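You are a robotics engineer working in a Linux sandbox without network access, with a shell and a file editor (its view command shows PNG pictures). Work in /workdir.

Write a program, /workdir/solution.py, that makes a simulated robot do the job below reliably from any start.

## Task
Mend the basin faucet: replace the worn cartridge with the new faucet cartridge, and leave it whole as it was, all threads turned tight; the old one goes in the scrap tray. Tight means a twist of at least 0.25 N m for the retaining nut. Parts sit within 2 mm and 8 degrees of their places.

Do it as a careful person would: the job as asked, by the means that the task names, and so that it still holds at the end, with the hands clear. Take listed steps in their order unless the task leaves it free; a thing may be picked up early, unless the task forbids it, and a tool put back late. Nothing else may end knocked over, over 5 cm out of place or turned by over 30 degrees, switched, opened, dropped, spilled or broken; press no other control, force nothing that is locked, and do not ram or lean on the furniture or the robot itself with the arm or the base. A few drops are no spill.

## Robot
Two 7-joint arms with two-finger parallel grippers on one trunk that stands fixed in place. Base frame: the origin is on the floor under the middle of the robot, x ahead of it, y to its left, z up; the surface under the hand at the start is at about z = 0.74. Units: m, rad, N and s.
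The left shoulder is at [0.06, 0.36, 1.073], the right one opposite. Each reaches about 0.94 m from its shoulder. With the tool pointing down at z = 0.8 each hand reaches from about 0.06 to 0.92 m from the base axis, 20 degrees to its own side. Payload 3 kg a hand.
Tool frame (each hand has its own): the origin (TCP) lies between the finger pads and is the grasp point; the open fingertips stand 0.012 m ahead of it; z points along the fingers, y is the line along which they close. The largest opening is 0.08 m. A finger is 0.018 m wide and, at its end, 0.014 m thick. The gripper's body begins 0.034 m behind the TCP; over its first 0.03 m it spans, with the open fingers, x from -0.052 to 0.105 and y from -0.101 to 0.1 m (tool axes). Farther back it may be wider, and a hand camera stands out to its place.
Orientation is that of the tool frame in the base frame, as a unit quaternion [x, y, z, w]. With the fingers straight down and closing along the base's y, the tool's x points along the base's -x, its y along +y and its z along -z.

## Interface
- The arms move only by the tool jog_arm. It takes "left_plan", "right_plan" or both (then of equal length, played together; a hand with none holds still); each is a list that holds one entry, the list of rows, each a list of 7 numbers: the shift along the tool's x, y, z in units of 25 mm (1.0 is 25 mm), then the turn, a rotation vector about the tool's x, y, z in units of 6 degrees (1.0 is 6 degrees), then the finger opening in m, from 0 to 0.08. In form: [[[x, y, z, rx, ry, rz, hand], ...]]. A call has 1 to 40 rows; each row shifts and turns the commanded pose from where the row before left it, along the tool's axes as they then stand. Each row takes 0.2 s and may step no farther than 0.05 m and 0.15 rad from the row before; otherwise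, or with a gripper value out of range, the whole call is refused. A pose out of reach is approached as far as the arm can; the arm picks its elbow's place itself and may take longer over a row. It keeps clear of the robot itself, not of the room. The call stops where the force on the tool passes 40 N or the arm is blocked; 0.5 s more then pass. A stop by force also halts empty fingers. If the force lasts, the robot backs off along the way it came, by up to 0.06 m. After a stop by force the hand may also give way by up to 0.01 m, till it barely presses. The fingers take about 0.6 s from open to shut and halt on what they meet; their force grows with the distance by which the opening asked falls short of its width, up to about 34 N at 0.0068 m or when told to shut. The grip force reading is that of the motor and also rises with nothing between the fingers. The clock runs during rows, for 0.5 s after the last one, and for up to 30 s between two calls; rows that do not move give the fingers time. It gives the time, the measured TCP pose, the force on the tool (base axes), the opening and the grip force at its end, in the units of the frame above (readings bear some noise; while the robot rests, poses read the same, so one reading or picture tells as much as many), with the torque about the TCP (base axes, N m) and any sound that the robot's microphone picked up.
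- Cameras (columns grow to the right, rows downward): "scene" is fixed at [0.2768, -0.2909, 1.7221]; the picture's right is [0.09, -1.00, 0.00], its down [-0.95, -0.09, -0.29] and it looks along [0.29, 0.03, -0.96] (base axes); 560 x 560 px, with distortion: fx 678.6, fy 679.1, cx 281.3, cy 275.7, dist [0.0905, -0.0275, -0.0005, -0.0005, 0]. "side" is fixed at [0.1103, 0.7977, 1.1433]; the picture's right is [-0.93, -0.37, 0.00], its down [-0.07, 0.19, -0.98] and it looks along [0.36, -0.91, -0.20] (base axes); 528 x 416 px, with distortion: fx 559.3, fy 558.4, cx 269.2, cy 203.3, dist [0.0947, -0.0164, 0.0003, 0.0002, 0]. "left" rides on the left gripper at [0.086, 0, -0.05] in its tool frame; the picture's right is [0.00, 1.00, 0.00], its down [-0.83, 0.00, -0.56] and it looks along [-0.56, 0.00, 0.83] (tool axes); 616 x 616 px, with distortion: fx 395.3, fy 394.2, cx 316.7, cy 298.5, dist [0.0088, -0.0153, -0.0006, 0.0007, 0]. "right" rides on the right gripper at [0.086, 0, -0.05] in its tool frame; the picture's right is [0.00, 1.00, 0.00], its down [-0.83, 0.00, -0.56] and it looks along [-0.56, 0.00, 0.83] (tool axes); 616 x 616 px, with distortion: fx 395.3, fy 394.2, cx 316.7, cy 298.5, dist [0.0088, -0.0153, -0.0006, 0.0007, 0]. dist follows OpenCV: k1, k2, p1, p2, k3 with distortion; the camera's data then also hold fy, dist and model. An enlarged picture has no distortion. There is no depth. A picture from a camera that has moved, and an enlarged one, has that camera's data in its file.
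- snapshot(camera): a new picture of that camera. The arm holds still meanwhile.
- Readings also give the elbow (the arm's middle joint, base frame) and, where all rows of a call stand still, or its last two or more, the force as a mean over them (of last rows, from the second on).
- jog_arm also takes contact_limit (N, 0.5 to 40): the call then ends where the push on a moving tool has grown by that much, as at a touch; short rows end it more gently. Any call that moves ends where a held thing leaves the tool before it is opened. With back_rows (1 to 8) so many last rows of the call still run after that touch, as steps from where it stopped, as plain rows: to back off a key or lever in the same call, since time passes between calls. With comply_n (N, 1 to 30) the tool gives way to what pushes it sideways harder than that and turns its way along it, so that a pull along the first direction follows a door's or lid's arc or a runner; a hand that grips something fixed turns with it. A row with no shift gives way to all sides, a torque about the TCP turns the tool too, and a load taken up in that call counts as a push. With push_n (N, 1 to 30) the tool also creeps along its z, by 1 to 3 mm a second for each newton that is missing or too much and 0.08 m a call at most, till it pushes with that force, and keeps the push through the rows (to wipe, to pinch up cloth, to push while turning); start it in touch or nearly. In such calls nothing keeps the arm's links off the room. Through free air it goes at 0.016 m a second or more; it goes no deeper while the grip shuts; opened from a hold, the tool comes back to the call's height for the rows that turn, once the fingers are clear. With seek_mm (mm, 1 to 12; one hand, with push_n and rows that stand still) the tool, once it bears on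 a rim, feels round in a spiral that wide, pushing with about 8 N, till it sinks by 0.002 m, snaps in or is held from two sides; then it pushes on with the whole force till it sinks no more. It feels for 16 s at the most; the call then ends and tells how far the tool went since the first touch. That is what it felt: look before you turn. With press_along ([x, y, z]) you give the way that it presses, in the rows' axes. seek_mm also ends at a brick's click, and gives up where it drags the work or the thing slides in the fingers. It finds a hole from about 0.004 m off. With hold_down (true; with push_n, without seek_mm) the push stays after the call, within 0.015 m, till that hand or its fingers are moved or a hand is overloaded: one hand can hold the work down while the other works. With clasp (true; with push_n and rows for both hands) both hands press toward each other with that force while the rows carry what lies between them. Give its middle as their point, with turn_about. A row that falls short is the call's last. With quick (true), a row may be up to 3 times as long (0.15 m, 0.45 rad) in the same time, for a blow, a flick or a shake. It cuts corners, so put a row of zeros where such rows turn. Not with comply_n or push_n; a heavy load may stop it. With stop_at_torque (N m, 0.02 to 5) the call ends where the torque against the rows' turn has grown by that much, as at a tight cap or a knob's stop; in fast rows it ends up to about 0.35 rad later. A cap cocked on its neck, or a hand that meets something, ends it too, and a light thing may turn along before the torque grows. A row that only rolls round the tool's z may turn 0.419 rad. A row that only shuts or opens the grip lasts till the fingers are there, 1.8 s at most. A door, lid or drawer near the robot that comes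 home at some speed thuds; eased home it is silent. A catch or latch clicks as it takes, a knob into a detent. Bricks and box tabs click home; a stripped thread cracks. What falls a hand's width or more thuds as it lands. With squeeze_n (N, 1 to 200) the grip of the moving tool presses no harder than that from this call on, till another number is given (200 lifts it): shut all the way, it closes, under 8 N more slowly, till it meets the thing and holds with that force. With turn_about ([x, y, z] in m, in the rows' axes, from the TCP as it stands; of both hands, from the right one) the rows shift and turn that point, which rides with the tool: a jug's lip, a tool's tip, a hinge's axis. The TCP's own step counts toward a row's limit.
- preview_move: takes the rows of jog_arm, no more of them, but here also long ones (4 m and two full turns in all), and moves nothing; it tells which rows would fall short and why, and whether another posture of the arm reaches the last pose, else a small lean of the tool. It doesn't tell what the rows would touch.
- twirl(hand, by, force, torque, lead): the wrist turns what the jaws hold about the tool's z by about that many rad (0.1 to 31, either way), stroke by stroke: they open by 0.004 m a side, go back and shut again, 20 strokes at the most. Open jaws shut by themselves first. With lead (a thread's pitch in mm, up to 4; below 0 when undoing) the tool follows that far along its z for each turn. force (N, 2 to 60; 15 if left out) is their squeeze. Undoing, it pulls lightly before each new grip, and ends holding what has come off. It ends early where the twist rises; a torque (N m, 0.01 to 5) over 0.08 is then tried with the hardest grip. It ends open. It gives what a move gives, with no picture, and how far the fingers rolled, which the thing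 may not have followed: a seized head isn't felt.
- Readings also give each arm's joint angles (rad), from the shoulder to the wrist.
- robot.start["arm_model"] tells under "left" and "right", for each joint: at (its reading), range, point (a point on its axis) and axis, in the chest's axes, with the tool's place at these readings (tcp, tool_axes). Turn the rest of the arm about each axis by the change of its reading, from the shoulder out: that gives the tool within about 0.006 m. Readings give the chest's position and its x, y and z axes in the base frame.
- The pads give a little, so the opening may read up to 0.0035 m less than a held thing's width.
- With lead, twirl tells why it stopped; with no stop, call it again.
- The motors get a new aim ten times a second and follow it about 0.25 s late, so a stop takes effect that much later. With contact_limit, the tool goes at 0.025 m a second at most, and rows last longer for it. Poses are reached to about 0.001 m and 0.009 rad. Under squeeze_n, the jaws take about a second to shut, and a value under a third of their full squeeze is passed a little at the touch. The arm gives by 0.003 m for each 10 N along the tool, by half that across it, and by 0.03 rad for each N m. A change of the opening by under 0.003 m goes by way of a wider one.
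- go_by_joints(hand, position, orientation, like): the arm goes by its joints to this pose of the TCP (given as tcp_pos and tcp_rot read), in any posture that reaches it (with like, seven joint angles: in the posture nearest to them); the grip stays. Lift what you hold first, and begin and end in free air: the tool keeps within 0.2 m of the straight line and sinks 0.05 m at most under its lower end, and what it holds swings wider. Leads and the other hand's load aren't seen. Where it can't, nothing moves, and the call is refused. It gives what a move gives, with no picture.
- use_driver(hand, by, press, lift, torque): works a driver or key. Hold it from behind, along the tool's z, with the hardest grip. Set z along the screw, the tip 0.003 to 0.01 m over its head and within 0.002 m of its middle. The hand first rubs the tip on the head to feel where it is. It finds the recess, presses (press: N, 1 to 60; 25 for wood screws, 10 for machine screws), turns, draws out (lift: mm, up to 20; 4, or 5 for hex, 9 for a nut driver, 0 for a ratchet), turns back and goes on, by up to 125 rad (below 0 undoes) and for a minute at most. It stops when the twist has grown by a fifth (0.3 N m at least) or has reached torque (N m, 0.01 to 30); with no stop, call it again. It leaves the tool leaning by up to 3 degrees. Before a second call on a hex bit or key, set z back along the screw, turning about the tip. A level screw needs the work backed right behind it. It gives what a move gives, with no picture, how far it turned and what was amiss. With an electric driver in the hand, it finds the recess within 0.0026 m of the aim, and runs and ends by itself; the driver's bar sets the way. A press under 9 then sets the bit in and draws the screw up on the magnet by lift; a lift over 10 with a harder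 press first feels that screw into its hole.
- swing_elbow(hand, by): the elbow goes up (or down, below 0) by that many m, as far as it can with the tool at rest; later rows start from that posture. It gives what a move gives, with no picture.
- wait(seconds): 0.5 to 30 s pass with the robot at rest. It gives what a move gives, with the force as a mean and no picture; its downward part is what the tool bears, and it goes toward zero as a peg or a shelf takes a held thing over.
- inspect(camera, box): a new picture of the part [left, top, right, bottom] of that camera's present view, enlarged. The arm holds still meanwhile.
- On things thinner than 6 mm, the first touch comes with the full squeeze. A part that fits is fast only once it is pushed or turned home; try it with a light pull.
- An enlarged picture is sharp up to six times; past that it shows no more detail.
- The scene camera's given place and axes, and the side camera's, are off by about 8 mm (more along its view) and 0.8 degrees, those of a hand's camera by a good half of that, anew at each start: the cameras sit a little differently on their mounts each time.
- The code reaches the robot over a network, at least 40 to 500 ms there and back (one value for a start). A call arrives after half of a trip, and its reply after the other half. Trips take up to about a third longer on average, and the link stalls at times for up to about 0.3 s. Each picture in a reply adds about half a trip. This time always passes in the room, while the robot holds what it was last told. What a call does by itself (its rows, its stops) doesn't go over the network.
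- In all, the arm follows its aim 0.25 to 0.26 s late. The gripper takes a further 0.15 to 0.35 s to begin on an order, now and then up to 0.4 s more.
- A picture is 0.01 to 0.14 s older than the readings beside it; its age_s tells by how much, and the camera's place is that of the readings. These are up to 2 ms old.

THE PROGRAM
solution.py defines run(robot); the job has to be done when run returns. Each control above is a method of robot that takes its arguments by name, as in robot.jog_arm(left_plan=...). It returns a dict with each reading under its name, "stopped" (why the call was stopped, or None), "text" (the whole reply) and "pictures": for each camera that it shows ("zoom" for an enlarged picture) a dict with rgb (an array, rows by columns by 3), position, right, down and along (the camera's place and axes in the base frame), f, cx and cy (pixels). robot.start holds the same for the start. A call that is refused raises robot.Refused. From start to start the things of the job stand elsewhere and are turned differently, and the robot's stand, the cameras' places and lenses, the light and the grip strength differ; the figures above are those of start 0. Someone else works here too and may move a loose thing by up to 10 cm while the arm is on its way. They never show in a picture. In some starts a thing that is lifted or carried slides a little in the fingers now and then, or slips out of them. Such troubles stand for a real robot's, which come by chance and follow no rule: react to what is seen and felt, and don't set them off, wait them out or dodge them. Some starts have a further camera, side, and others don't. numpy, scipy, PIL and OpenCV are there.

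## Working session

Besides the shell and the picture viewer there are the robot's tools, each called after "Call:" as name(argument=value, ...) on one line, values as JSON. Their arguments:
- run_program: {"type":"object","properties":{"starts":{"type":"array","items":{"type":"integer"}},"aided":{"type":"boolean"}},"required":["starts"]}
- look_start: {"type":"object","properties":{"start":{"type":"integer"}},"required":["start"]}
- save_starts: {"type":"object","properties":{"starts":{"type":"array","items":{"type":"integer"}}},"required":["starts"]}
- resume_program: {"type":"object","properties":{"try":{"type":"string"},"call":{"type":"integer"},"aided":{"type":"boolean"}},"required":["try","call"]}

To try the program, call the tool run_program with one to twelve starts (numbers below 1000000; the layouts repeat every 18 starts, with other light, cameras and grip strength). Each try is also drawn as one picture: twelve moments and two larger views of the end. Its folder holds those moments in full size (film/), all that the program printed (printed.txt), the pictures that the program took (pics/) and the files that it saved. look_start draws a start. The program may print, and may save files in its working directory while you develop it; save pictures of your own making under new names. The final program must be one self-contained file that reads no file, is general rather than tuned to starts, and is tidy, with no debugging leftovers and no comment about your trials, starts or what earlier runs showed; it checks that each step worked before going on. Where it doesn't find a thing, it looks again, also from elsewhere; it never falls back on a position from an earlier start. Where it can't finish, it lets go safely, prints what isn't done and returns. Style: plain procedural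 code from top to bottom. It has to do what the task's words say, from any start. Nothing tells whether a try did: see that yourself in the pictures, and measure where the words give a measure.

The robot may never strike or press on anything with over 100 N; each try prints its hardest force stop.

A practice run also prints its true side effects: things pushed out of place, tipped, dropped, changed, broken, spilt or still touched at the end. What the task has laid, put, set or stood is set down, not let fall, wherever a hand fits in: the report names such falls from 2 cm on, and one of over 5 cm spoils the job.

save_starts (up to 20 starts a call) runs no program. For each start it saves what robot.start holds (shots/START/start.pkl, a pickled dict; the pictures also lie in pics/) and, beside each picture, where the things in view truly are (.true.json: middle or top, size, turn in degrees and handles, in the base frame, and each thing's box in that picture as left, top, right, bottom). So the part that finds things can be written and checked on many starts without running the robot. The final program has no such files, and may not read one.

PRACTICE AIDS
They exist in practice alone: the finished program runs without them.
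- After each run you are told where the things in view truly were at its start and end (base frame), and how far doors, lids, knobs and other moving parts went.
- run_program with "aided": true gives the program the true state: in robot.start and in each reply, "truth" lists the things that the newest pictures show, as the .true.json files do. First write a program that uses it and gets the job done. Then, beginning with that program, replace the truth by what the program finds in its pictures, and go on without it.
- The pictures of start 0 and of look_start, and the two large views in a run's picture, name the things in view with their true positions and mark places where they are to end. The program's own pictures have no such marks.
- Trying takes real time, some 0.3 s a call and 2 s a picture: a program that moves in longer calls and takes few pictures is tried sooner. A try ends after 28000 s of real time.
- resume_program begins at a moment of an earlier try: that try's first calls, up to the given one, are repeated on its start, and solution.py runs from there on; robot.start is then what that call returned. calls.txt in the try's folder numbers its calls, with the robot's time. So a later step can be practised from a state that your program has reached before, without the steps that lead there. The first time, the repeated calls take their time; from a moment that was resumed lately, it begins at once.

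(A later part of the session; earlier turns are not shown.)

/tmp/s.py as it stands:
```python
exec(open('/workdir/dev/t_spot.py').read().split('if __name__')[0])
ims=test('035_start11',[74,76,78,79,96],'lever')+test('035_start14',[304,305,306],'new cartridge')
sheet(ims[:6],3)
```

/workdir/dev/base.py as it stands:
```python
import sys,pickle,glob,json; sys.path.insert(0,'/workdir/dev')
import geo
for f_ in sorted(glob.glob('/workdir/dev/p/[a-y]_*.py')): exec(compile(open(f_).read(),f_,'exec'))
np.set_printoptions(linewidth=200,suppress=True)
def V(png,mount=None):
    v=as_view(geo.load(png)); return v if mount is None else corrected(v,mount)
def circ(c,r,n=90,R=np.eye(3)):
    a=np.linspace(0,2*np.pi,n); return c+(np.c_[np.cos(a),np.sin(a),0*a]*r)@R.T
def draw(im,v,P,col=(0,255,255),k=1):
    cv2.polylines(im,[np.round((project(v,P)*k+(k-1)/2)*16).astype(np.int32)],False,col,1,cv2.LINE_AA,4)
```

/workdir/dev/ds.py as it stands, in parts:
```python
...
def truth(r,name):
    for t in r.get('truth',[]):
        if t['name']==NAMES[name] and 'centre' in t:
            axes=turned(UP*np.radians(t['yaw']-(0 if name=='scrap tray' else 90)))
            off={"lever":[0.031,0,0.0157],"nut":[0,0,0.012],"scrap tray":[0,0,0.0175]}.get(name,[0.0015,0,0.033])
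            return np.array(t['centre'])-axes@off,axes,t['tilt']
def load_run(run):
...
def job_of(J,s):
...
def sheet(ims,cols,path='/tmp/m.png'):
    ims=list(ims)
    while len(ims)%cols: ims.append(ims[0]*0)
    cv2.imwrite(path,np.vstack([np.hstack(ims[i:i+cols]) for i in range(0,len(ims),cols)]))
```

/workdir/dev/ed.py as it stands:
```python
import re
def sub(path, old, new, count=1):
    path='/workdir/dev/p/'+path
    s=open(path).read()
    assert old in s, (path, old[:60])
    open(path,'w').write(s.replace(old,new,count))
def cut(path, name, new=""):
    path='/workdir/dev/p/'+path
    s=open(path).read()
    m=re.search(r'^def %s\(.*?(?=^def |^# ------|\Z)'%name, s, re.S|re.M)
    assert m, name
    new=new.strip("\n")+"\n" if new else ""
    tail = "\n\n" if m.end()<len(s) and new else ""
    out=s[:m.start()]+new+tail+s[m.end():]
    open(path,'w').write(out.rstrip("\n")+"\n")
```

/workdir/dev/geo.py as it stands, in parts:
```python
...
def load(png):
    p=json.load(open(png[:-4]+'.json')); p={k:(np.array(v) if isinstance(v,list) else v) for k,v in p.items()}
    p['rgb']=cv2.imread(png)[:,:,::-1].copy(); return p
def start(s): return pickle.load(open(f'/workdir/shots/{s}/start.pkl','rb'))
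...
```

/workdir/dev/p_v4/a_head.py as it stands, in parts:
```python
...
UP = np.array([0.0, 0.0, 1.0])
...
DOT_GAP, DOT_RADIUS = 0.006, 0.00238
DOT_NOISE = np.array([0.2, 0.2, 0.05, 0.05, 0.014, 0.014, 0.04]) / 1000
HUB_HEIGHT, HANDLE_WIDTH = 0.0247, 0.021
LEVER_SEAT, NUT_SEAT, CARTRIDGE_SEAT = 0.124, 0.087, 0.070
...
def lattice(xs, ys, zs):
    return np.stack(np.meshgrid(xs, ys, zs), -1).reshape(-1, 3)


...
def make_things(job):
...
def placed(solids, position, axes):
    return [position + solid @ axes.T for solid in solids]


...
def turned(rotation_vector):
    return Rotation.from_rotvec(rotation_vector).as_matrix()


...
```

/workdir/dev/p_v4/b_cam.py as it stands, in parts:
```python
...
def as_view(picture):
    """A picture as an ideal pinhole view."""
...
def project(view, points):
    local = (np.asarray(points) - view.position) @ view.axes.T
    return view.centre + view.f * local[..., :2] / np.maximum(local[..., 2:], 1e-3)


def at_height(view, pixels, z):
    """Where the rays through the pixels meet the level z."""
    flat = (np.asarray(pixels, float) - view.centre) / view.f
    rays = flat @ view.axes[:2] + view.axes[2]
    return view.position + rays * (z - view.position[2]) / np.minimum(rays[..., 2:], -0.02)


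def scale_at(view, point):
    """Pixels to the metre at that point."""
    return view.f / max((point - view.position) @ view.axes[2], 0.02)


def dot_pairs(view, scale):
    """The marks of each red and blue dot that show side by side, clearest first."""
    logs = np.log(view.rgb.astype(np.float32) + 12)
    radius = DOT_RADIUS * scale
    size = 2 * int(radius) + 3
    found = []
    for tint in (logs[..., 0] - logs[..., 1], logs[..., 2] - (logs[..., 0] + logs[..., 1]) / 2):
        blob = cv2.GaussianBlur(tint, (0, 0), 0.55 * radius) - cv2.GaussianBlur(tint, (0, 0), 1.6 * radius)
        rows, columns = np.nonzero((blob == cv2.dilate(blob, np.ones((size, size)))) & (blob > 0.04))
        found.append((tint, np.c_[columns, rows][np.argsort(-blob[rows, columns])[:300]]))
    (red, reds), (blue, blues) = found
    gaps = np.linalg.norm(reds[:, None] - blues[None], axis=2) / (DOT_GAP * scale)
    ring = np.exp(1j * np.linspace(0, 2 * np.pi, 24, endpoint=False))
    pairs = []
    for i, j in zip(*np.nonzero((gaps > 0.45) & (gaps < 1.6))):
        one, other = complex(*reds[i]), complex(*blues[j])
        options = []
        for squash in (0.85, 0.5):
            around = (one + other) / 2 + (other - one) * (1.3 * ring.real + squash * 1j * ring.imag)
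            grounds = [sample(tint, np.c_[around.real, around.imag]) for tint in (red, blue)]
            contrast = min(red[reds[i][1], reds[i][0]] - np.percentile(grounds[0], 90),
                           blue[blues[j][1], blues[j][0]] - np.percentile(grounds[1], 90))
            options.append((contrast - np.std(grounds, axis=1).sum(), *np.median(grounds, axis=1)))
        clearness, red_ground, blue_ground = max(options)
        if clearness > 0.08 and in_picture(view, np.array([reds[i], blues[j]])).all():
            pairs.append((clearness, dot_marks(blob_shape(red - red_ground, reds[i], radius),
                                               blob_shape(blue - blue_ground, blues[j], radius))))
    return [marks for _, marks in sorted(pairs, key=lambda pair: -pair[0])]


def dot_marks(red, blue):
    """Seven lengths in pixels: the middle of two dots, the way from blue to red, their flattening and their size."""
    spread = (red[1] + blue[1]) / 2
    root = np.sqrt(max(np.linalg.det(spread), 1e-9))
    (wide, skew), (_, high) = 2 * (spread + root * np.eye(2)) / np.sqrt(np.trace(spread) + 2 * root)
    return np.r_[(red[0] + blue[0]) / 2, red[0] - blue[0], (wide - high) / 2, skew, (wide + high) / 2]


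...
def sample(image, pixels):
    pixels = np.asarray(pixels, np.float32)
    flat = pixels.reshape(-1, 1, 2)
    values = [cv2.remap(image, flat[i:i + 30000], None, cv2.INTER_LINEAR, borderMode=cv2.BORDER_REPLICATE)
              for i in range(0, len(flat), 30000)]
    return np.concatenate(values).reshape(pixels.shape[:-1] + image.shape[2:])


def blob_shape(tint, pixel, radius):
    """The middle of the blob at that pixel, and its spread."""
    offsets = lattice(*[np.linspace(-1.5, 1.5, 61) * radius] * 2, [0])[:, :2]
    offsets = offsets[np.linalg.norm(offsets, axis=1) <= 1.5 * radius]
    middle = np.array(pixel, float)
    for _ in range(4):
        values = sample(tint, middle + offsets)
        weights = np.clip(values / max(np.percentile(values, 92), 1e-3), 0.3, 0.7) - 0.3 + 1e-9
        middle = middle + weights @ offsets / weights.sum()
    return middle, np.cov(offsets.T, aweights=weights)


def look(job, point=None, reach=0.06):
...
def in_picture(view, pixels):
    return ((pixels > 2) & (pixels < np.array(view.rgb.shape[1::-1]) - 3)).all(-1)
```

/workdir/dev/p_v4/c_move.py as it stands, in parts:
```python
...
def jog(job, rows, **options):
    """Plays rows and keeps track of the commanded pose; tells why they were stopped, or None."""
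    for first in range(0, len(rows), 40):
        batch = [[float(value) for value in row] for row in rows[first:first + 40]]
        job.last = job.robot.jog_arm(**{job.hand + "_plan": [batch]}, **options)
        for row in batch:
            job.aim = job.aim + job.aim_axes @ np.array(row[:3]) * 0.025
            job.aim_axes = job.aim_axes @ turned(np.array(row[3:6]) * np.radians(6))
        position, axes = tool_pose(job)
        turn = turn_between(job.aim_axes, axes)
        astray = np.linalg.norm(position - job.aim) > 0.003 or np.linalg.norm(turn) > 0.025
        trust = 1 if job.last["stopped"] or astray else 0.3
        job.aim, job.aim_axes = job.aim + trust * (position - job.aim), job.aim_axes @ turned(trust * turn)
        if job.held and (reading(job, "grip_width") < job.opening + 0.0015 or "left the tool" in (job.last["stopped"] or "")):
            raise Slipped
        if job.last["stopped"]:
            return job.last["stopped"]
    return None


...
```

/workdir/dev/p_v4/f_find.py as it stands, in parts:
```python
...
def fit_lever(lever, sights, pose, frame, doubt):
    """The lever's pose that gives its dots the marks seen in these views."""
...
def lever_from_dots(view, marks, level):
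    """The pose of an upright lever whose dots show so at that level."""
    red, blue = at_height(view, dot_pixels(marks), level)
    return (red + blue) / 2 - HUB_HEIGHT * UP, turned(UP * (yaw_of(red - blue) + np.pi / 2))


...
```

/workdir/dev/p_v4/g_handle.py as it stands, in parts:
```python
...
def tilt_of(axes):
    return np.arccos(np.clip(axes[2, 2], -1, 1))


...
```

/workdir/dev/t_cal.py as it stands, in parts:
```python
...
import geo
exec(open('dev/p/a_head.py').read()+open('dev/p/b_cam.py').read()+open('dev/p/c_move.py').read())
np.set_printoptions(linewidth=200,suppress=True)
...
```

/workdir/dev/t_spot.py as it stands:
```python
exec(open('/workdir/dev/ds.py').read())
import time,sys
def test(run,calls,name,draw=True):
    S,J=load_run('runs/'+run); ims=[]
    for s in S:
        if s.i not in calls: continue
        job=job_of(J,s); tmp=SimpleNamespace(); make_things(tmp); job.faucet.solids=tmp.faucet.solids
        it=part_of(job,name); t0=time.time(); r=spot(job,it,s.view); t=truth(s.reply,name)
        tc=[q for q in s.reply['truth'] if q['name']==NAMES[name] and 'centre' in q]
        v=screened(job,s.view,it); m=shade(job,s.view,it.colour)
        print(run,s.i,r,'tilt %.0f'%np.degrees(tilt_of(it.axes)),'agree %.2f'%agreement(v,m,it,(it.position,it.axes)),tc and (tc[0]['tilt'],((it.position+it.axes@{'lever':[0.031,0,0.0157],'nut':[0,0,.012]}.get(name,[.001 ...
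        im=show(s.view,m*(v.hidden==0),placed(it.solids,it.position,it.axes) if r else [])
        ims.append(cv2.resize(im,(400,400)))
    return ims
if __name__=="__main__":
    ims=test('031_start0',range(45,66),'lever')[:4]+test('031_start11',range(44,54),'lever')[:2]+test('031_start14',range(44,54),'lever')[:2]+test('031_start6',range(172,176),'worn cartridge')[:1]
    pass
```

```bash
cd /workdir && cat > /tmp/dots_s.py <<'E'
import pickle,numpy as np
np.set_printoptions(linewidth=200,suppress=True,precision=2)
R=pickle.load(open('/tmp/dots_r.pkl','rb'))
u=np.array([1.1,-0.37,-1.1]); u/=np.linalg.norm(u)
def sc(r):
    a=r[8]@u; off=np.linalg.norm(r[8]-a*u)
    return min(min(r[7]),0.6*a)-off
for lo,hi in ((0,3.5),(3.5,6),(6,15),(15,200)):
    T=[r for r in R if lo<r[4]<=hi and r[5]<0.002 and r[3]<5]; F=[r for r in R if lo<r[4]<=hi and r[5]>0.015]
    print(lo,hi,len(T),len(F))
    print(' true',np.sort([sc(r) for r in T])[:8],np.median([sc(r) for r in T]))
    print(' false >',[(t,sum(sc(r)>t for r in F),sum(sc(r)>t and r[6]<0.08 for r in F)) for t in (0.1,0.2,0.3,0.4,0.5)],'old',sum(r[6]>0.08 for r in F))
print([(r[0],r[1],r[2],round(r[4]),round(r[5],3),round(sc(r),2)) for r in R if r[5]>0.015 and sc(r)>0.3 and r[4]>15])
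print([(r[0],r[1],r[2],round(r[4]),round(r[5],4),round(sc(r),2),round(r[6],2)) for r in R if r[5]<0.002 and sc(r)<0.35])
E
python3 /tmp/dots_s.py | sed 's/np.float64//g; s/np.float32//g; s/np.int64//g'
```

```text
0 3.5 32 11444
 true [0.46 0.52 0.55 0.58 0.6  0.61 0.61 0.62] 0.7318973979134481
 false > [(0.1, (95), (73)), (0.2, (20), (7)), (0.3, (14), (3)), (0.4, (5), (0)), (0.5, (3), (0))] old 67
3.5 6 175 29351
 true [-0.41 -0.18  0.19  0.2   0.41  0.41  0.53  0.59] 0.8226775803793817
 false > [(0.1, (214), (138)), (0.2, (95), (33)), (0.3, (57), (11)), (0.4, (43), (4)), (0.5, (38), (2))] old 193
6 15 209 9622
 true [0.01 0.23 0.26 0.35 0.57 0.57 0.58 0.6 ] 0.8652965413754324
 false > [(0.1, (129), (95)), (0.2, (42), (18)), (0.3, (19), (3)), (0.4, (8), (0)), (0.5, (7), (0))] old 114
15 200 136 618
 true [0.49 0.59 0.59 0.61 0.63 0.64 0.65 0.65] 0.8070877611725193
 false > [(0.1, (19), (11)), (0.2, (4), (2)), (0.3, (2), (0)), (0.4, (1), (0)), (0.5, (0), (0))] old 19
[('runs/031_start6', 51, 'inspect', 37, (0.017), (0.46)), ('runs/031_start6', 54, 'inspect', 37, (0.019), (0.39))]
[('runs/031_start6', 105, 'snapshot', 4, (0.0008), (0.2), (0.57)), ('runs/031_start6', 106, 'snapshot', 4, (0.0008), (0.19), (0.58)), ('runs/031_start6', 111, 'snapshot', 6, (0.001), (0.23), (0.25)), ('runs/036_start205', 96, 'snapshot', 7, (0.0008), (0.01), (0.47)), ('runs/036_start206', 250, 'snapshot', 8, (0.0001), (0.26), (0.37)), ('runs/036_start208', 132, 'snapshot', 4, (0.0018), (-0.41), (-0.33)), ('runs/036_start208', 154, 'snapshot', 5, (0.0004), (-0.18), (-0.08))]
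```

```bash
cd /workdir && cat > /tmp/edit4.py <<'E'
exec(open('/workdir/dev/ed.py').read())
cut('b_cam.py','dot_pairs','''
def dot_pairs(view, scale):
    """The marks of each red and blue dot that show side by side, clearest first."""
    logs = np.log(view.rgb.astype(np.float32) + 12)
    radius = DOT_RADIUS * scale
    size = 2 * int(radius) + 3
    found = []
    for tint in (logs[..., 0] - logs[..., 1], logs[..., 2] - (logs[..., 0] + logs[..., 1]) / 2):
        blob = cv2.GaussianBlur(tint, (0, 0), 0.55 * radius) - cv2.GaussianBlur(tint, (0, 0), 1.6 * radius)
        rows, columns = np.nonzero((blob == cv2.dilate(blob, np.ones((size, size)))) & (blob > 0.04))
        found.append(np.c_[columns, rows][np.argsort(-blob[rows, columns])[:300]])
    gaps = np.linalg.norm(found[0][:, None] - found[1][None], axis=2) / (DOT_GAP * scale)
    smooth = cv2.GaussianBlur(logs, (0, 0), max(0.12 * radius, 0.3))
    ring = np.exp(1j * np.linspace(0, 2 * np.pi, 24, endpoint=False))
    pairs = []
    for i, j in zip(*np.nonzero((gaps > 0.45) & (gaps < 1.6))):
        pixels = np.array([found[0][i], found[1][j]])
        (one, other), colours = pixels @ [1, 1j], sample(smooth, pixels)
        options = []
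        for squash in (0.85, 0.5):
            around = (one + other) / 2 + (other - one) * (1.3 * ring.real + squash * 1j * ring.imag)
            ground = sample(smooth, np.c_[around.real, around.imag])
            options.append(np.percentile(np.linalg.norm(ground - colours[:, None], axis=2), 10, axis=1))
        contrasts, difference = max(options, key=min), colours[0] - colours[1]
        clearness = min(*contrasts, 0.6 * difference @ RED_LESS_BLUE) - np.linalg.norm(np.cross(difference, RED_LESS_BLUE))
        if clearness > 0.18 and in_picture(view, pixels).all():
            pairs.append((clearness, dot_marks(*[blob_shape(logs, *dot, radius) for dot in zip(pixels, colours, contrasts)])))
    return [marks for _, marks in sorted(pairs, key=lambda pair: -pair[0])]
''')
cut('b_cam.py','blob_shape','''
def blob_shape(image, pixel, colour, contrast, radius):
    """The middle and the spread of the blob at that pixel, whose colour differs so much from its ground."""
    offsets = lattice(*[np.linspace(-1.5, 1.5, 61) * radius] * 2, [0])[:, :2]
    offsets = offsets[np.linalg.norm(offsets, axis=1) <= 1.5 * radius]
    middle = np.array(pixel, float)
    for _ in range(4):
        unlike = np.linalg.norm(sample(image, middle + offsets) - colour, axis=1) / contrast
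        weights = 0.7 - np.clip(unlike, 0.3, 0.7) + 1e-9
        middle = middle + weights @ offsets / weights.sum()
    return middle, np.cov(offsets.T, aweights=weights)
''')
sub('a_head.py','DOT_NOISE =','RED_LESS_BLUE = np.array([0.688, -0.231, -0.688])\nDOT_NOISE =')
sub('c_move.py','''    for first in range(0, len(rows), 40):
        batch = [[float(value) for value in row] for row in rows[first:first + 40]]
        job.last = job.robot.jog_arm(**{job.hand + "_plan": [batch]}, **options)
        for row in batch:
            job.aim = job.aim + job.aim_axes @ np.array(row[:3]) * 0.025
            job.aim_axes = job.aim_axes @ turned(np.array(row[3:6]) * np.radians(6))''','''    for batch in np.array_split(np.array(rows, float), (len(rows) + 39) // 40):
        job.last = job.robot.jog_arm(**{job.hand + "_plan": [batch.tolist()]}, **options)
        for row in batch:
            job.aim = job.aim + job.aim_axes @ row[:3] * 0.025
            job.aim_axes = job.aim_axes @ turned(row[3:6] * np.radians(6))''')
E
python3 /tmp/edit4.py; cat > /tmp/dots_p.py <<'E'
exec(open('/workdir/dev/ds.py').read())
OLD={}
for f in ('a_head','b_cam'): exec(open('/workdir/dev/p_v4/%s.py'%f).read(),OLD)
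tmp=SimpleNamespace(); make_things(tmp)
D=pickle.load(open('/tmp/dots.pkl','rb')); R=[]
for run,i,kind,png,vv,t in D:
    if t[2]>1: continue
    v=SimpleNamespace(rgb=cv2.imdecode(png,1),**vv)
    top=t[0]+HUB_HEIGHT*UP; sc=scale_at(v,top); px=project(v,top)
    if kind=='snapshot' and (i>25 or sc<2000): continue
    rims=[project(v,d) for d in placed(tmp.lever.dots,*t[:2])]
    ex=dot_marks(*[(r.mean(0),np.cov(r.T,bias=True)/2) for r in rims])
    row=[]
    for f in (OLD['dot_pairs'],dot_pairs):
        m=[m for m in f(v,sc) if np.linalg.norm(m[:2]-px)<0.004*sc]
        row.append((m[0]-ex)/sc*1000 if m else np.full(7,np.nan))
    sight=v.position-top
    R.append((run,i,kind,sight[2]/np.linalg.norm(sight),np.array(row)))
pickle.dump(R,open('/tmp/dots_p.pkl','wb'))
np.set_printoptions(precision=3)
for kind in ('snapshot','inspect'):
  for lo,hi in ((0,0.6),(0.6,0.9),(0.9,1.1)):
    A=np.array([r[4] for r in R if r[2]==kind and lo<r[3]<=hi])
    if len(A)==0: continue
    print(kind,lo,len(A),np.isnan(A[:,:,0]).sum(0))
    for k in (0,1): print('  ',np.nanmean(A[:,k],0),np.nanstd(A[:,k],0))
    print('   diff sd',np.nanstd(A[:,1]-A[:,0],0))
E
time python3 /tmp/dots_p.py
```

```text
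snapshot 0.6 108 [0 0]
   [-0.02  -0.217 -0.011  0.003 -0.018  0.002 -0.141] [0.232 0.201 0.027 0.023 0.018 0.009 0.047]
   [-0.034 -0.213 -0.006  0.003 -0.008  0.001 -0.197] [0.232 0.203 0.027 0.024 0.017 0.012 0.073]
   diff sd [0.014 0.013 0.007 0.006 0.009 0.003 0.064]
inspect 0 32 [0 0]
   [ 0.181 -0.315 -0.02   0.001 -0.018 -0.    -0.015] [0.484 0.483 0.032 0.033 0.01  0.009 0.022]
   [ 0.181 -0.324 -0.015 -0.005 -0.027 -0.004  0.003] [0.484 0.481 0.038 0.051 0.052 0.022 0.068]
   diff sd [0.009 0.017 0.017 0.035 0.05  0.016 0.052]
inspect 0.6 45 [0 0]
   [ 0.03  -0.309 -0.02   0.002 -0.018  0.    -0.014] [0.46  0.287 0.024 0.03  0.006 0.003 0.011]
   [ 0.029 -0.311 -0.019  0.002 -0.02   0.    -0.021] [0.46  0.288 0.023 0.029 0.009 0.003 0.025]
   diff sd [0.003 0.006 0.003 0.004 0.007 0.002 0.023]
inspect 0.9 61 [0 0]
   [ 0.095  0.048  0.004  0.009  0.004 -0.001 -0.009] [0.478 0.433 0.035 0.035 0.015 0.012 0.013]
   [ 0.094  0.048  0.004  0.011  0.004 -0.001 -0.057] [0.478 0.433 0.035 0.032 0.016 0.012 0.029]
   diff sd [0.003 0.005 0.007 0.01  0.003 0.005 0.02 ]
real	2m29.483s
user	2m20.099s
sys	0m5.837s
```

```bash
cd /workdir && cat > /tmp/edit5.py <<'E'
exec(open('/workdir/dev/ed.py').read())
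cut('b_cam.py','dot_pairs','''
def dot_pairs(view, scale):
    """The marks of each red and blue dot that show side by side, clearest first."""
    logs = np.log(view.rgb.astype(np.float32) + 12)
    red_and_blue = logs[..., 0] - logs[..., 1], logs[..., 2] - (logs[..., 0] + logs[..., 1]) / 2
    radius = DOT_RADIUS * scale
    size = 2 * int(radius) + 3
    found = []
    for tint in red_and_blue:
        blob = cv2.GaussianBlur(tint, (0, 0), 0.55 * radius) - cv2.GaussianBlur(tint, (0, 0), 1.6 * radius)
        rows, columns = np.nonzero((blob == cv2.dilate(blob, np.ones((size, size)))) & (blob > 0.04))
        found.append(np.c_[columns, rows][np.argsort(-blob[rows, columns])[:300]])
    gaps = np.linalg.norm(found[0][:, None] - found[1][None], axis=2) / (DOT_GAP * scale)
    smooth = cv2.GaussianBlur(logs, (0, 0), max(0.12 * radius, 0.3))
    ring = np.exp(1j * np.linspace(0, 2 * np.pi, 24, endpoint=False))
    pairs = []
    for i, j in zip(*np.nonzero((gaps > 0.45) & (gaps < 1.6))):
        pixels = np.array([found[0][i], found[1][j]])
        (one, other), colours = pixels @ [1, 1j], sample(smooth, pixels)
        rounds = (one + other) / 2 + (other - one) * (1.3 * ring.real + np.outer([0.85j, 0.5j], ring.imag))
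        rounds = np.stack([rounds.real, rounds.imag], -1)
        unlike = np.linalg.norm(sample(smooth, rounds) - colours[:, None, None], axis=3)
        contrasts, difference = np.percentile(unlike, 10, axis=2).min(0), colours[0] - colours[1]
        clearness = min(contrasts.max(), 0.6 * difference @ RED_LESS_BLUE) - np.linalg.norm(np.cross(difference, RED_LESS_BLUE))
        if clearness > 0.18 and in_picture(view, pixels).all():
            pairs.append((clearness, dot_marks(*[
                blob_shape(tint - np.percentile(sample(tint, rounds[contrasts.argmax()]), 75), pixel, radius)
                for tint, pixel in zip(red_and_blue, pixels)])))
    return [marks for _, marks in sorted(pairs, key=lambda pair: -pair[0])]
''')
cut('b_cam.py','blob_shape','''
def blob_shape(tint, pixel, radius):
    """The middle of the blob at that pixel, and its spread."""
    offsets = lattice(*[np.linspace(-1.5, 1.5, 61) * radius] * 2, [0])[:, :2]
    offsets = offsets[np.linalg.norm(offsets, axis=1) <= 1.5 * radius]
    middle = np.array(pixel, float)
    for _ in range(4):
        values = sample(tint, middle + offsets)
        weights = np.clip(values / max(np.percentile(values, 92), 1e-3), 0.3, 0.7) - 0.3 + 1e-9
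        middle = middle + weights @ offsets / weights.sum()
    return middle, np.cov(offsets.T, aweights=weights)
''')
E
python3 /tmp/edit5.py; time python3 /tmp/dots_p.py & cat > /tmp/dots_q.py <<'E'
exec(open('/workdir/dev/ds.py').read())
S,J=load_run('runs/036_start207')
for s in S:
    if s.i in (46,48,50,52,55):
        job=job_of(J,s); top=job.faucet.position+job.faucet.axes@[0.085,0.095,0.028]
        sc=scale_at(s.view,top); ms=dot_pairs(s.view,sc)
        print(s.i,[(m/sc*1000).round(2) for m in ms[:2]])
        if s.i==48:
            pose=lever_from_dots(s.view,ms[0],top[2]); p=fit_lever(job.lever,[(s.view,ms[0])],pose,pose[1],[0.03,0.03,0.03,0.2,0.5,0.5]); print(p[0]-job.faucet.position,np.degrees(tilt_of(p[1])))
for k in range(18):
    st=pickle.load(open('shots/%d/start.pkl'%k,'rb')); view=as_view(st['pictures']['scene']); level=0.74+LEVER_SEAT+HUB_HEIGHT
    tr=json.load(open(glob.glob('shots/%d/pics/*scene.true.json'%k)[0])); tr=tr if isinstance(tr,list) else tr.get('things',tr)
    t=truth({'truth':tr},'lever')
    ms=dot_pairs(view, scale_at(view, at_height(view, view.centre, level)))
    print(k,len(ms),t and [round(float(np.linalg.norm(at_height(view,m[:2],level)[:2]-t[0][:2])),3) for m in ms[:4]])
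E
python3 /tmp/dots_q.py; wait
```

```text
46 [array([180.56, 106.04,   5.23,  -2.77,  -0.  ,   0.02,   2.1 ])]
48 [array([25.8 , 26.32,  5.33, -2.75,  0.04, -0.  ,  2.29])]
[-0.07430867 -0.08826819  0.00598815] 20.384622458814338
50 [array([105.19, 103.48,   5.32,  -2.76,   0.03,  -0.  ,   2.16])]
52 [array([25.8 , 26.33,  5.33, -2.75,  0.04, -0.  ,  2.29])]
55 [array([ 92.36, 119.02,   5.96,  -0.57,   0.09,  -0.09,   2.15])]
0 1 [0.003]
1 1 [0.014]
2 2 [0.166, 0.018]
3 1 [0.011]
4 2 [0.007, 0.233]
5 1 [0.011]
6 1 [0.019]
7 1 [0.012]
8 1 [0.011]
9 1 [0.003]
10 1 [0.011]
11 1 [0.007]
12 2 [0.024, 0.257]
13 1 [0.014]
14 0 []
15 1 [0.005]
16 1 [0.026]
17 1 [0.003]
snapshot 0.6 108 [0 0]
   [-0.02  -0.217 -0.011  0.003 -0.018  0.002 -0.141] [0.232 0.201 0.027 0.023 0.018 0.009 0.047]
   [-0.02  -0.217 -0.011  0.003 -0.018  0.002 -0.147] [0.232 0.201 0.027 0.023 0.018 0.009 0.05 ]
   diff sd [0.    0.    0.001 0.001 0.    0.    0.007]
inspect 0 32 [0 0]
   [ 0.181 -0.315 -0.02   0.001 -0.018 -0.    -0.015] [0.484 0.483 0.032 0.033 0.01  0.009 0.022]
   [ 0.181 -0.316 -0.02   0.    -0.019 -0.001 -0.016] [0.484 0.483 0.032 0.033 0.011 0.011 0.026]
   diff sd [0.001 0.001 0.002 0.002 0.002 0.003 0.007]
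inspect 0.6 45 [0 0]
   [ 0.03  -0.309 -0.02   0.002 -0.018  0.    -0.014] [0.46  0.287 0.024 0.03  0.006 0.003 0.011]
   [ 0.031 -0.309 -0.02   0.002 -0.018  0.    -0.017] [0.46  0.286 0.024 0.03  0.006 0.003 0.013]
   diff sd [0.    0.    0.    0.    0.001 0.    0.003]
inspect 0.9 61 [0 0]
   [ 0.095  0.048  0.004  0.009  0.004 -0.001 -0.009] [0.478 0.433 0.035 0.035 0.015 0.012 0.013]
   [ 0.095  0.048  0.004  0.01   0.004 -0.    -0.011] [0.479 0.433 0.035 0.032 0.015 0.011 0.012]
   diff sd [0.003 0.004 0.006 0.009 0.    0.005 0.008]
real	1m49.362s
user	1m43.360s
sys	0m4.504s
```

```bash
cd /workdir && cat > /tmp/dots_q.py <<'E'
exec(open('/workdir/dev/ds.py').read())
OLD={}
for f in ('a_head','b_cam'): exec(open('/workdir/dev/p_v4/%s.py'%f).read(),OLD)
ims=[]
for k in (2,4,12,14):
    st=pickle.load(open('shots/%d/start.pkl'%k,'rb')); view=as_view(st['pictures']['scene']); level=0.74+LEVER_SEAT+HUB_HEIGHT
    tr=json.load(open(glob.glob('shots/%d/pics/*scene.true.json'%k)[0])); tr=tr if isinstance(tr,list) else tr.get('things',tr)
    t=truth({'truth':tr},'lever')
    im=view.rgb[:,:,::-1].copy()
    for f,col,r in ((OLD['dot_pairs'],(0,255,255),14),(dot_pairs,(255,0,255),20)):
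        ms=f(view, scale_at(view, at_height(view, view.centre, level)))
        print(k,[(m[:2].round(),round(float(np.linalg.norm(m[2:4])),2)) for m in ms[:5]])
        for m in ms[:4]: cv2.circle(im,tuple(np.int32(m[:2]).tolist()),r,col,1)
    ims.append(im)
sheet(ims,2)
E
python3 /tmp/dots_q.py
```

```text
2 [(array([289., 227.]), 3.46)]
2 [(array([194., 200.]), 5.02), (array([289., 227.]), 3.42)]
4 [(array([351., 174.]), 4.23)]
4 [(array([351., 174.]), 4.22), (array([200., 137.]), 6.47)]
12 [(array([230., 250.]), 4.29)]
12 [(array([230., 250.]), 4.26), (array([376., 184.]), 8.2)]
14 [(array([302., 218.]), 3.57)]
14 []
```

View /tmp/m.png

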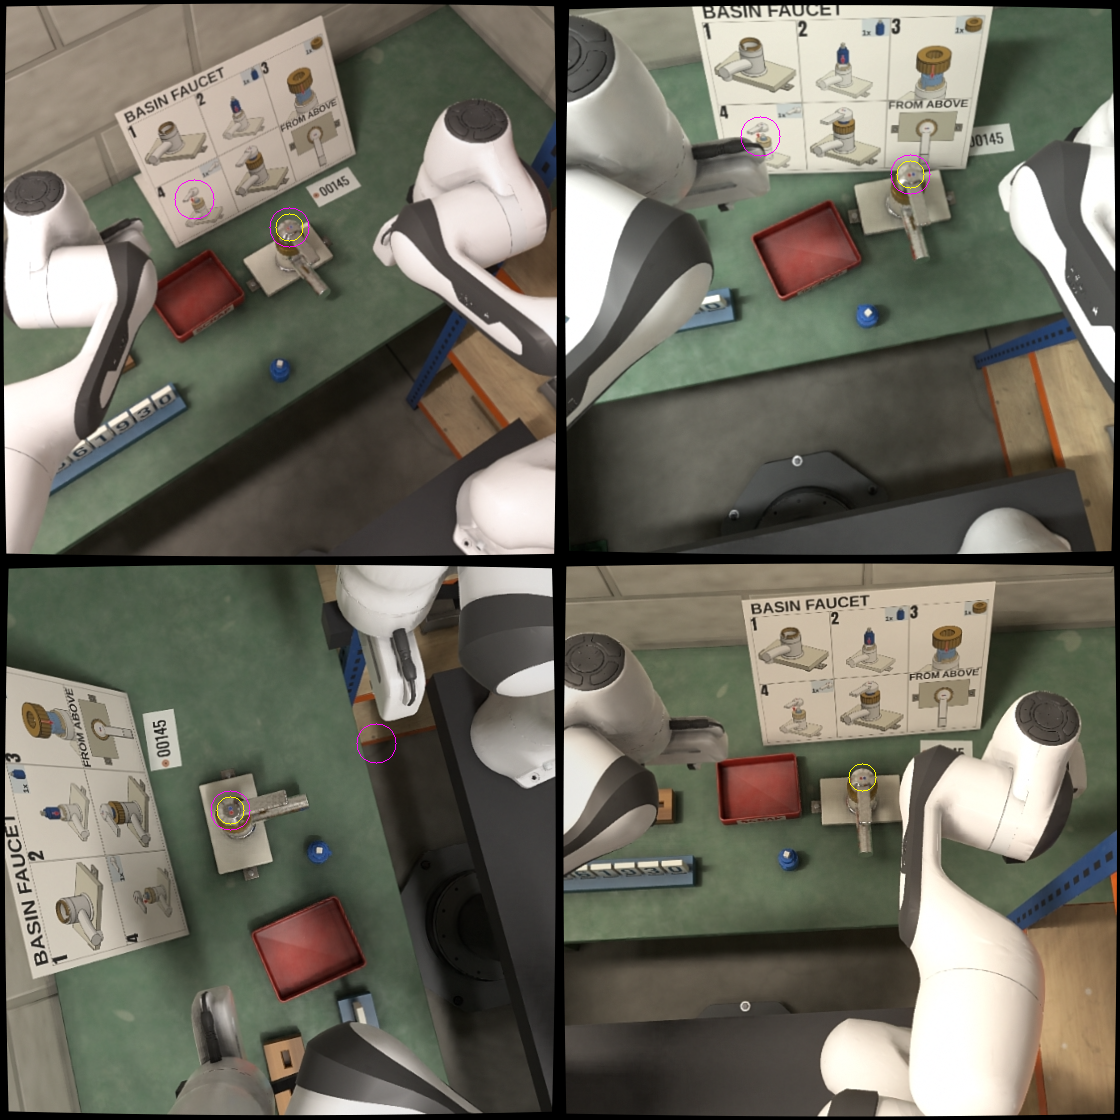

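```bash
cd /workdir && ls runs/036_start200 runs/036_start200/pics | head -20; ls shots | wc -l; ls runs/*/pics/000_scene.png 2>/dev/null | wc -l
```

```text
runs/036_start200:
calls.pkl
calls.txt
film
film.png
log.txt
pics
printed.txt
solution.py

runs/036_start200/pics:
000_left.json
000_left.png
000_right.json
000_right.png
000_scene.json
000_scene.png
000_side.json
000_side.png
001_zoom.json
18
69
```

Call:
save_starts(starts=[300,301,302,303,304,305,306,307,308,309,310,311,312,313,314,315,316,317,318,319])

```text
shots/300: start.pkl, pics/000_scene.true.json, pics/000_right.true.json, pics/000_left.true.json, pics/000_side.true.json
shots/301: start.pkl, pics/000_scene.true.json, pics/000_right.true.json, pics/000_left.true.json, pics/000_side.true.json
shots/302: start.pkl, pics/000_scene.true.json, pics/000_right.true.json, pics/000_left.true.json, pics/000_side.true.json
shots/303: start.pkl, pics/000_scene.true.json, pics/000_right.true.json, pics/000_left.true.json, pics/000_side.true.json
shots/304: start.pkl, pics/000_scene.true.json, pics/000_right.true.json, pics/000_left.true.json, pics/000_side.true.json
shots/305: start.pkl, pics/000_scene.true.json, pics/000_right.true.json, pics/000_left.true.json, pics/000_side.true.json
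shots/306: start.pkl, pics/000_scene.true.json, pics/000_right.true.json, pics/000_left.true.json, pics/000_side.true.json
shots/307: start.pkl, pics/000_scene.true.json, pics/000_right.true.json, pics/000_left.true.json, pics/000_side.true.json
shots/308: start.pkl, pics/000_scene.true.json, pics/000_right.true.json, pics/000_left.true.json, pics/000_side.true.json
shots/309: start.pkl, pics/000_scene.true.json, pics/000_right.true.json, pics/000_left.true.json, pics/000_side.true.json
shots/310: start.pkl, pics/000_scene.true.json, pics/000_right.true.json, pics/000_left.true.json, pics/000_side.true.json
shots/311: start.pkl, pics/000_scene.true.json, pics/000_right.true.json, pics/000_left.true.json, pics/000_side.true.json
shots/312: start.pkl, pics/000_scene.true.json, pics/000_right.true.json, pics/000_left.true.json, pics/000_side.true.json
shots/313: start.pkl, pics/000_scene.true.json, pics/000_right.true.json, pics/000_left.true.json, pics/000_side.true.json
shots/314: start.pkl, pics/000_scene.true.json, pics/000_right.true.json, pics/000_left.true.json, pics/000_side.true.json
shots/315: start.pkl, pics/000_scene.true.json, pics/000_right.true.json, pics/000_left.true.json, pics/000_side.true.json
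shots/316: start.pkl, pics/000_scene.true.json, pics/000_right.true.json, pics/000_left.true.json, pics/000_side.true.json
shots/317: start.pkl, pics/000_scene.true.json, pics/000_right.true.json, pics/000_left.true.json, pics/000_side.true.json
shots/318: start.pkl, pics/000_scene.true.json, pics/000_right.true.json, pics/000_left.true.json, pics/000_side.true.json
shots/319: start.pkl, pics/000_scene.true.json, pics/000_right.true.json, pics/000_left.true.json, pics/000_side.true.json
```

Call:
save_starts(starts=[320,321,322,323,324,325,326,327,328,329,330,331,332,333,334,335,336,337,338,339])

```text
shots/320: start.pkl, pics/000_scene.true.json, pics/000_right.true.json, pics/000_left.true.json, pics/000_side.true.json
shots/321: start.pkl, pics/000_scene.true.json, pics/000_right.true.json, pics/000_left.true.json, pics/000_side.true.json
shots/322: start.pkl, pics/000_scene.true.json, pics/000_right.true.json, pics/000_left.true.json, pics/000_side.true.json
shots/323: start.pkl, pics/000_scene.true.json, pics/000_right.true.json, pics/000_left.true.json, pics/000_side.true.json
shots/324: start.pkl, pics/000_scene.true.json, pics/000_right.true.json, pics/000_left.true.json, pics/000_side.true.json
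shots/325: start.pkl, pics/000_scene.true.json, pics/000_right.true.json, pics/000_left.true.json, pics/000_side.true.json
shots/326: start.pkl, pics/000_scene.true.json, pics/000_right.true.json, pics/000_left.true.json, pics/000_side.true.json
shots/327: start.pkl, pics/000_scene.true.json, pics/000_right.true.json, pics/000_left.true.json, pics/000_side.true.json
shots/328: start.pkl, pics/000_scene.true.json, pics/000_right.true.json, pics/000_left.true.json, pics/000_side.true.json
shots/329: start.pkl, pics/000_scene.true.json, pics/000_right.true.json, pics/000_left.true.json, pics/000_side.true.json
shots/330: start.pkl, pics/000_scene.true.json, pics/000_right.true.json, pics/000_left.true.json, pics/000_side.true.json
shots/331: start.pkl, pics/000_scene.true.json, pics/000_right.true.json, pics/000_left.true.json, pics/000_side.true.json
shots/332: start.pkl, pics/000_scene.true.json, pics/000_right.true.json, pics/000_left.true.json, pics/000_side.true.json
shots/333: start.pkl, pics/000_scene.true.json, pics/000_right.true.json, pics/000_left.true.json, pics/000_side.true.json
shots/334: start.pkl, pics/000_scene.true.json, pics/000_right.true.json, pics/000_left.true.json, pics/000_side.true.json
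shots/335: start.pkl, pics/000_scene.true.json, pics/000_right.true.json, pics/000_left.true.json, pics/000_side.true.json
shots/336: start.pkl, pics/000_scene.true.json, pics/000_right.true.json, pics/000_left.true.json, pics/000_side.true.json
shots/337: start.pkl, pics/000_scene.true.json, pics/000_right.true.json, pics/000_left.true.json, pics/000_side.true.json
shots/338: start.pkl, pics/000_scene.true.json, pics/000_right.true.json, pics/000_left.true.json, pics/000_side.true.json
shots/339: start.pkl, pics/000_scene.true.json, pics/000_right.true.json, pics/000_left.true.json, pics/000_side.true.json
```

```bash
cd /workdir && cat > /tmp/dots_t.py <<'E'
exec(open('/workdir/dev/ds.py').read())
def feats(view, scale):
    logs = np.log(view.rgb.astype(np.float32) + 12)
    radius = DOT_RADIUS * scale
    size = 2 * int(radius) + 3
    found = []
    for tint in (logs[..., 0] - logs[..., 1], logs[..., 2] - (logs[..., 0] + logs[..., 1]) / 2):
        blob = cv2.GaussianBlur(tint, (0, 0), 0.55 * radius) - cv2.GaussianBlur(tint, (0, 0), 1.6 * radius)
        rows, columns = np.nonzero((blob == cv2.dilate(blob, np.ones((size, size)))) & (blob > 0.04))
        found.append((tint, np.c_[columns, rows][np.argsort(-blob[rows, columns])[:300]]))
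    (red, reds), (blue, blues) = found
    gaps = np.linalg.norm(reds[:, None] - blues[None], axis=2) / (DOT_GAP * scale)
    ring = np.exp(1j * np.linspace(0, 2 * np.pi, 24, endpoint=False))
    smooth = cv2.GaussianBlur(logs,(0,0),max(0.12*radius,0.3))
    out=[]
    for i, j in zip(*np.nonzero((gaps > 0.45) & (gaps < 1.6))):
        one, other = complex(*reds[i]), complex(*blues[j])
        cr,cb=smooth[reds[i][1],reds[i][0]],smooth[blues[j][1],blues[j][0]]
        o=[]
        for squash in (0.85, 0.5):
            around = (one + other) / 2 + (other - one) * (1.3 * ring.real + squash * 1j * ring.imag)
            P=np.c_[around.real, around.imag]
            grounds = [sample(tint, P) for tint in (red, blue)]
            contrast = min(red[reds[i][1], reds[i][0]] - np.percentile(grounds[0], 90),
                           blue[blues[j][1], blues[j][0]] - np.percentile(grounds[1], 90))
            o.append((contrast,np.std(grounds, axis=1).sum()))
        d=cr-cb
        if max(o)[0]>0: out.append(((reds[i]+blues[j])/2,np.array(o),d@RED_LESS_BLUE,np.linalg.norm(np.cross(d,RED_LESS_BLUE))))
    return out
R=[]
if sys.argv[1]=='0':
  for k in list(range(18))+list(range(300,340)):
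    st=pickle.load(open('shots/%d/start.pkl'%k,'rb')); view=as_view(st['pictures']['scene']); level=0.74+LEVER_SEAT+HUB_HEIGHT
    tr=json.load(open(glob.glob('shots/%d/pics/*scene.true.json'%k)[0])); tr=tr if isinstance(tr,list) else tr.get('things',tr)
    t=truth({'truth':tr},'lever')
    if not t: print('no lever',k); continue
    for px,o,a,off in feats(view, scale_at(view, at_height(view, view.centre, level))):
        err=np.linalg.norm(at_height(view,px,level)[:2]-t[0][:2])
        R.append((k,0,'scene',0,2,0 if err<0.04 else err,o,a,off))
D=pickle.load(open('/tmp/dots.pkl','rb'))
for run,i,kind,png,vv,t in (D[:250] if sys.argv[1]=='0' else D[250:]):
    v=SimpleNamespace(rgb=cv2.imdecode(png,1),**vv)
    top=t[0]+HUB_HEIGHT*UP; sc=scale_at(v,top); px=project(v,top)
    for m,o,a,off in feats(v,sc):
        R.append((run,i,kind,t[2],DOT_RADIUS*sc,np.linalg.norm(m-px)/sc,o,a,off))
pickle.dump(R,open('/tmp/dots_r%s.pkl'%sys.argv[1],'wb'))
E
python3 /tmp/dots_t.py 0 & python3 /tmp/dots_t.py 1; wait; cat > /tmp/dots_s.py <<'E'
import pickle,numpy as np
np.set_printoptions(linewidth=200,suppress=True,precision=2)
R=pickle.load(open('/tmp/dots_r0.pkl','rb'))+pickle.load(open('/tmp/dots_r1.pkl','rb'))
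for ws,wo in ((1,0),(0.5,0),(0.5,0.5),(0.3,0.5),(0.3,1),(0,1),(0.5,0.3)):
    sc=lambda r:(r[6][:,0]-ws*r[6][:,1]).max()-wo*r[8]
    print('std',ws,'off',wo,'hard',np.array([max(sc(r) for r in R if '207' in str(r[0]) and r[1]==i and r[5]<0.007) for i in (46,48,52)]))
    for name,sel in (('scene',lambda r:r[2]=='scene'),('wide',lambda r:r[2]=='snapshot'),('zoom',lambda r:r[2]=='inspect')):
        best={}
        for r in R:
            if sel(r) and r[5]<0.002 and r[3]<5: best[r[:2]]=max(best.get(r[:2],-9),sc(r))
        F=[r for r in R if sel(r) and r[5]>0.03]
        print('   ',name,len(best),np.sort(list(best.values()))[:6],'false',[(t,int(sum(sc(r)>t for r in F))) for t in (0.05,0.08,0.12)],'outrank',sum(sc(r)>max(best.get(r[:2],9),0.05) for r in F))
E
python3 /tmp/dots_s.py
```

```text
std 1 off 0 hard [0.25 0.07 0.02]
    scene 58 [0.11 0.16 0.16 0.18 0.19 0.2 ] false [(0.05, 32), (0.08, 13), (0.12, 2)] outrank 0
    wide 412 [-0.08  0.25  0.37  0.46  0.47  0.47] false [(0.05, 388), (0.08, 314), (0.12, 194)] outrank 2
    zoom 139 [0.48 0.48 0.51 0.51 0.55 0.55] false [(0.05, 3), (0.08, 2), (0.12, 0)] outrank 0
std 0.5 off 0 hard [0.44 0.31 0.26]
    scene 58 [0.16 0.22 0.24 0.24 0.25 0.25] false [(0.05, 87), (0.08, 51), (0.12, 17)] outrank 0
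    wide 412 [0.02 0.31 0.4  0.48 0.55 0.58] false [(0.05, 627), (0.08, 490), (0.12, 349)] outrank 2
    zoom 139 [0.56 0.6  0.61 0.61 0.63 0.66] false [(0.05, 6), (0.08, 5), (0.12, 3)] outrank 0
std 0.5 off 0.5 hard [0.39 0.26 0.21]
    scene 58 [0.1  0.14 0.16 0.16 0.16 0.19] false [(0.05, 5), (0.08, 1), (0.12, 0)] outrank 0
    wide 412 [-0.23  0.27  0.31  0.35  0.44  0.44] false [(0.05, 152), (0.08, 129), (0.12, 106)] outrank 1
    zoom 139 [0.53 0.55 0.6  0.6  0.6  0.61] false [(0.05, 1), (0.08, 0), (0.12, 0)] outrank 0
std 0.3 off 0.5 hard [0.47 0.36 0.3 ]
    scene 58 [0.12 0.16 0.18 0.18 0.2  0.22] false [(0.05, 8), (0.08, 3), (0.12, 0)] outrank 0
    wide 412 [-0.19  0.29  0.32  0.36  0.45  0.45] false [(0.05, 182), (0.08, 141), (0.12, 117)] outrank 1
    zoom 139 [0.54 0.56 0.63 0.64 0.64 0.65] false [(0.05, 1), (0.08, 1), (0.12, 0)] outrank 0
std 0.3 off 1 hard [0.42 0.31 0.25]
    scene 58 [-0.01  0.09  0.11  0.12  0.14  0.17] false [(0.05, 3), (0.08, 1), (0.12, 0)] outrank 0
    wide 412 [-0.43  0.14  0.26  0.28  0.29  0.3 ] false [(0.05, 111), (0.08, 104), (0.12, 92)] outrank 0
    zoom 139 [0.51 0.52 0.57 0.57 0.59 0.62] false [(0.05, 0), (0.08, 0), (0.12, 0)] outrank 0
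std 0 off 1 hard [0.53 0.45 0.39]
    scene 58 [0.02 0.12 0.16 0.16 0.17 0.21] false [(0.05, 6), (0.08, 2), (0.12, 1)] outrank 0
    wide 412 [-0.37  0.15  0.29  0.3   0.31  0.32] false [(0.05, 130), (0.08, 116), (0.12, 104)] outrank 0
    zoom 139 [0.54 0.54 0.58 0.61 0.63 0.63] false [(0.05, 1), (0.08, 0), (0.12, 0)] outrank 0
std 0.5 off 0.3 hard [0.41 0.28 0.23]
    scene 58 [0.15 0.16 0.18 0.19 0.2  0.21] false [(0.05, 13), (0.08, 3), (0.12, 1)] outrank 0
    wide 412 [-0.13  0.29  0.37  0.38  0.5   0.51] false [(0.05, 212), (0.08, 173), (0.12, 129)] outrank 1
    zoom 139 [0.54 0.57 0.6  0.6  0.61 0.64] false [(0.05, 2), (0.08, 1), (0.12, 0)] outrank 0
```

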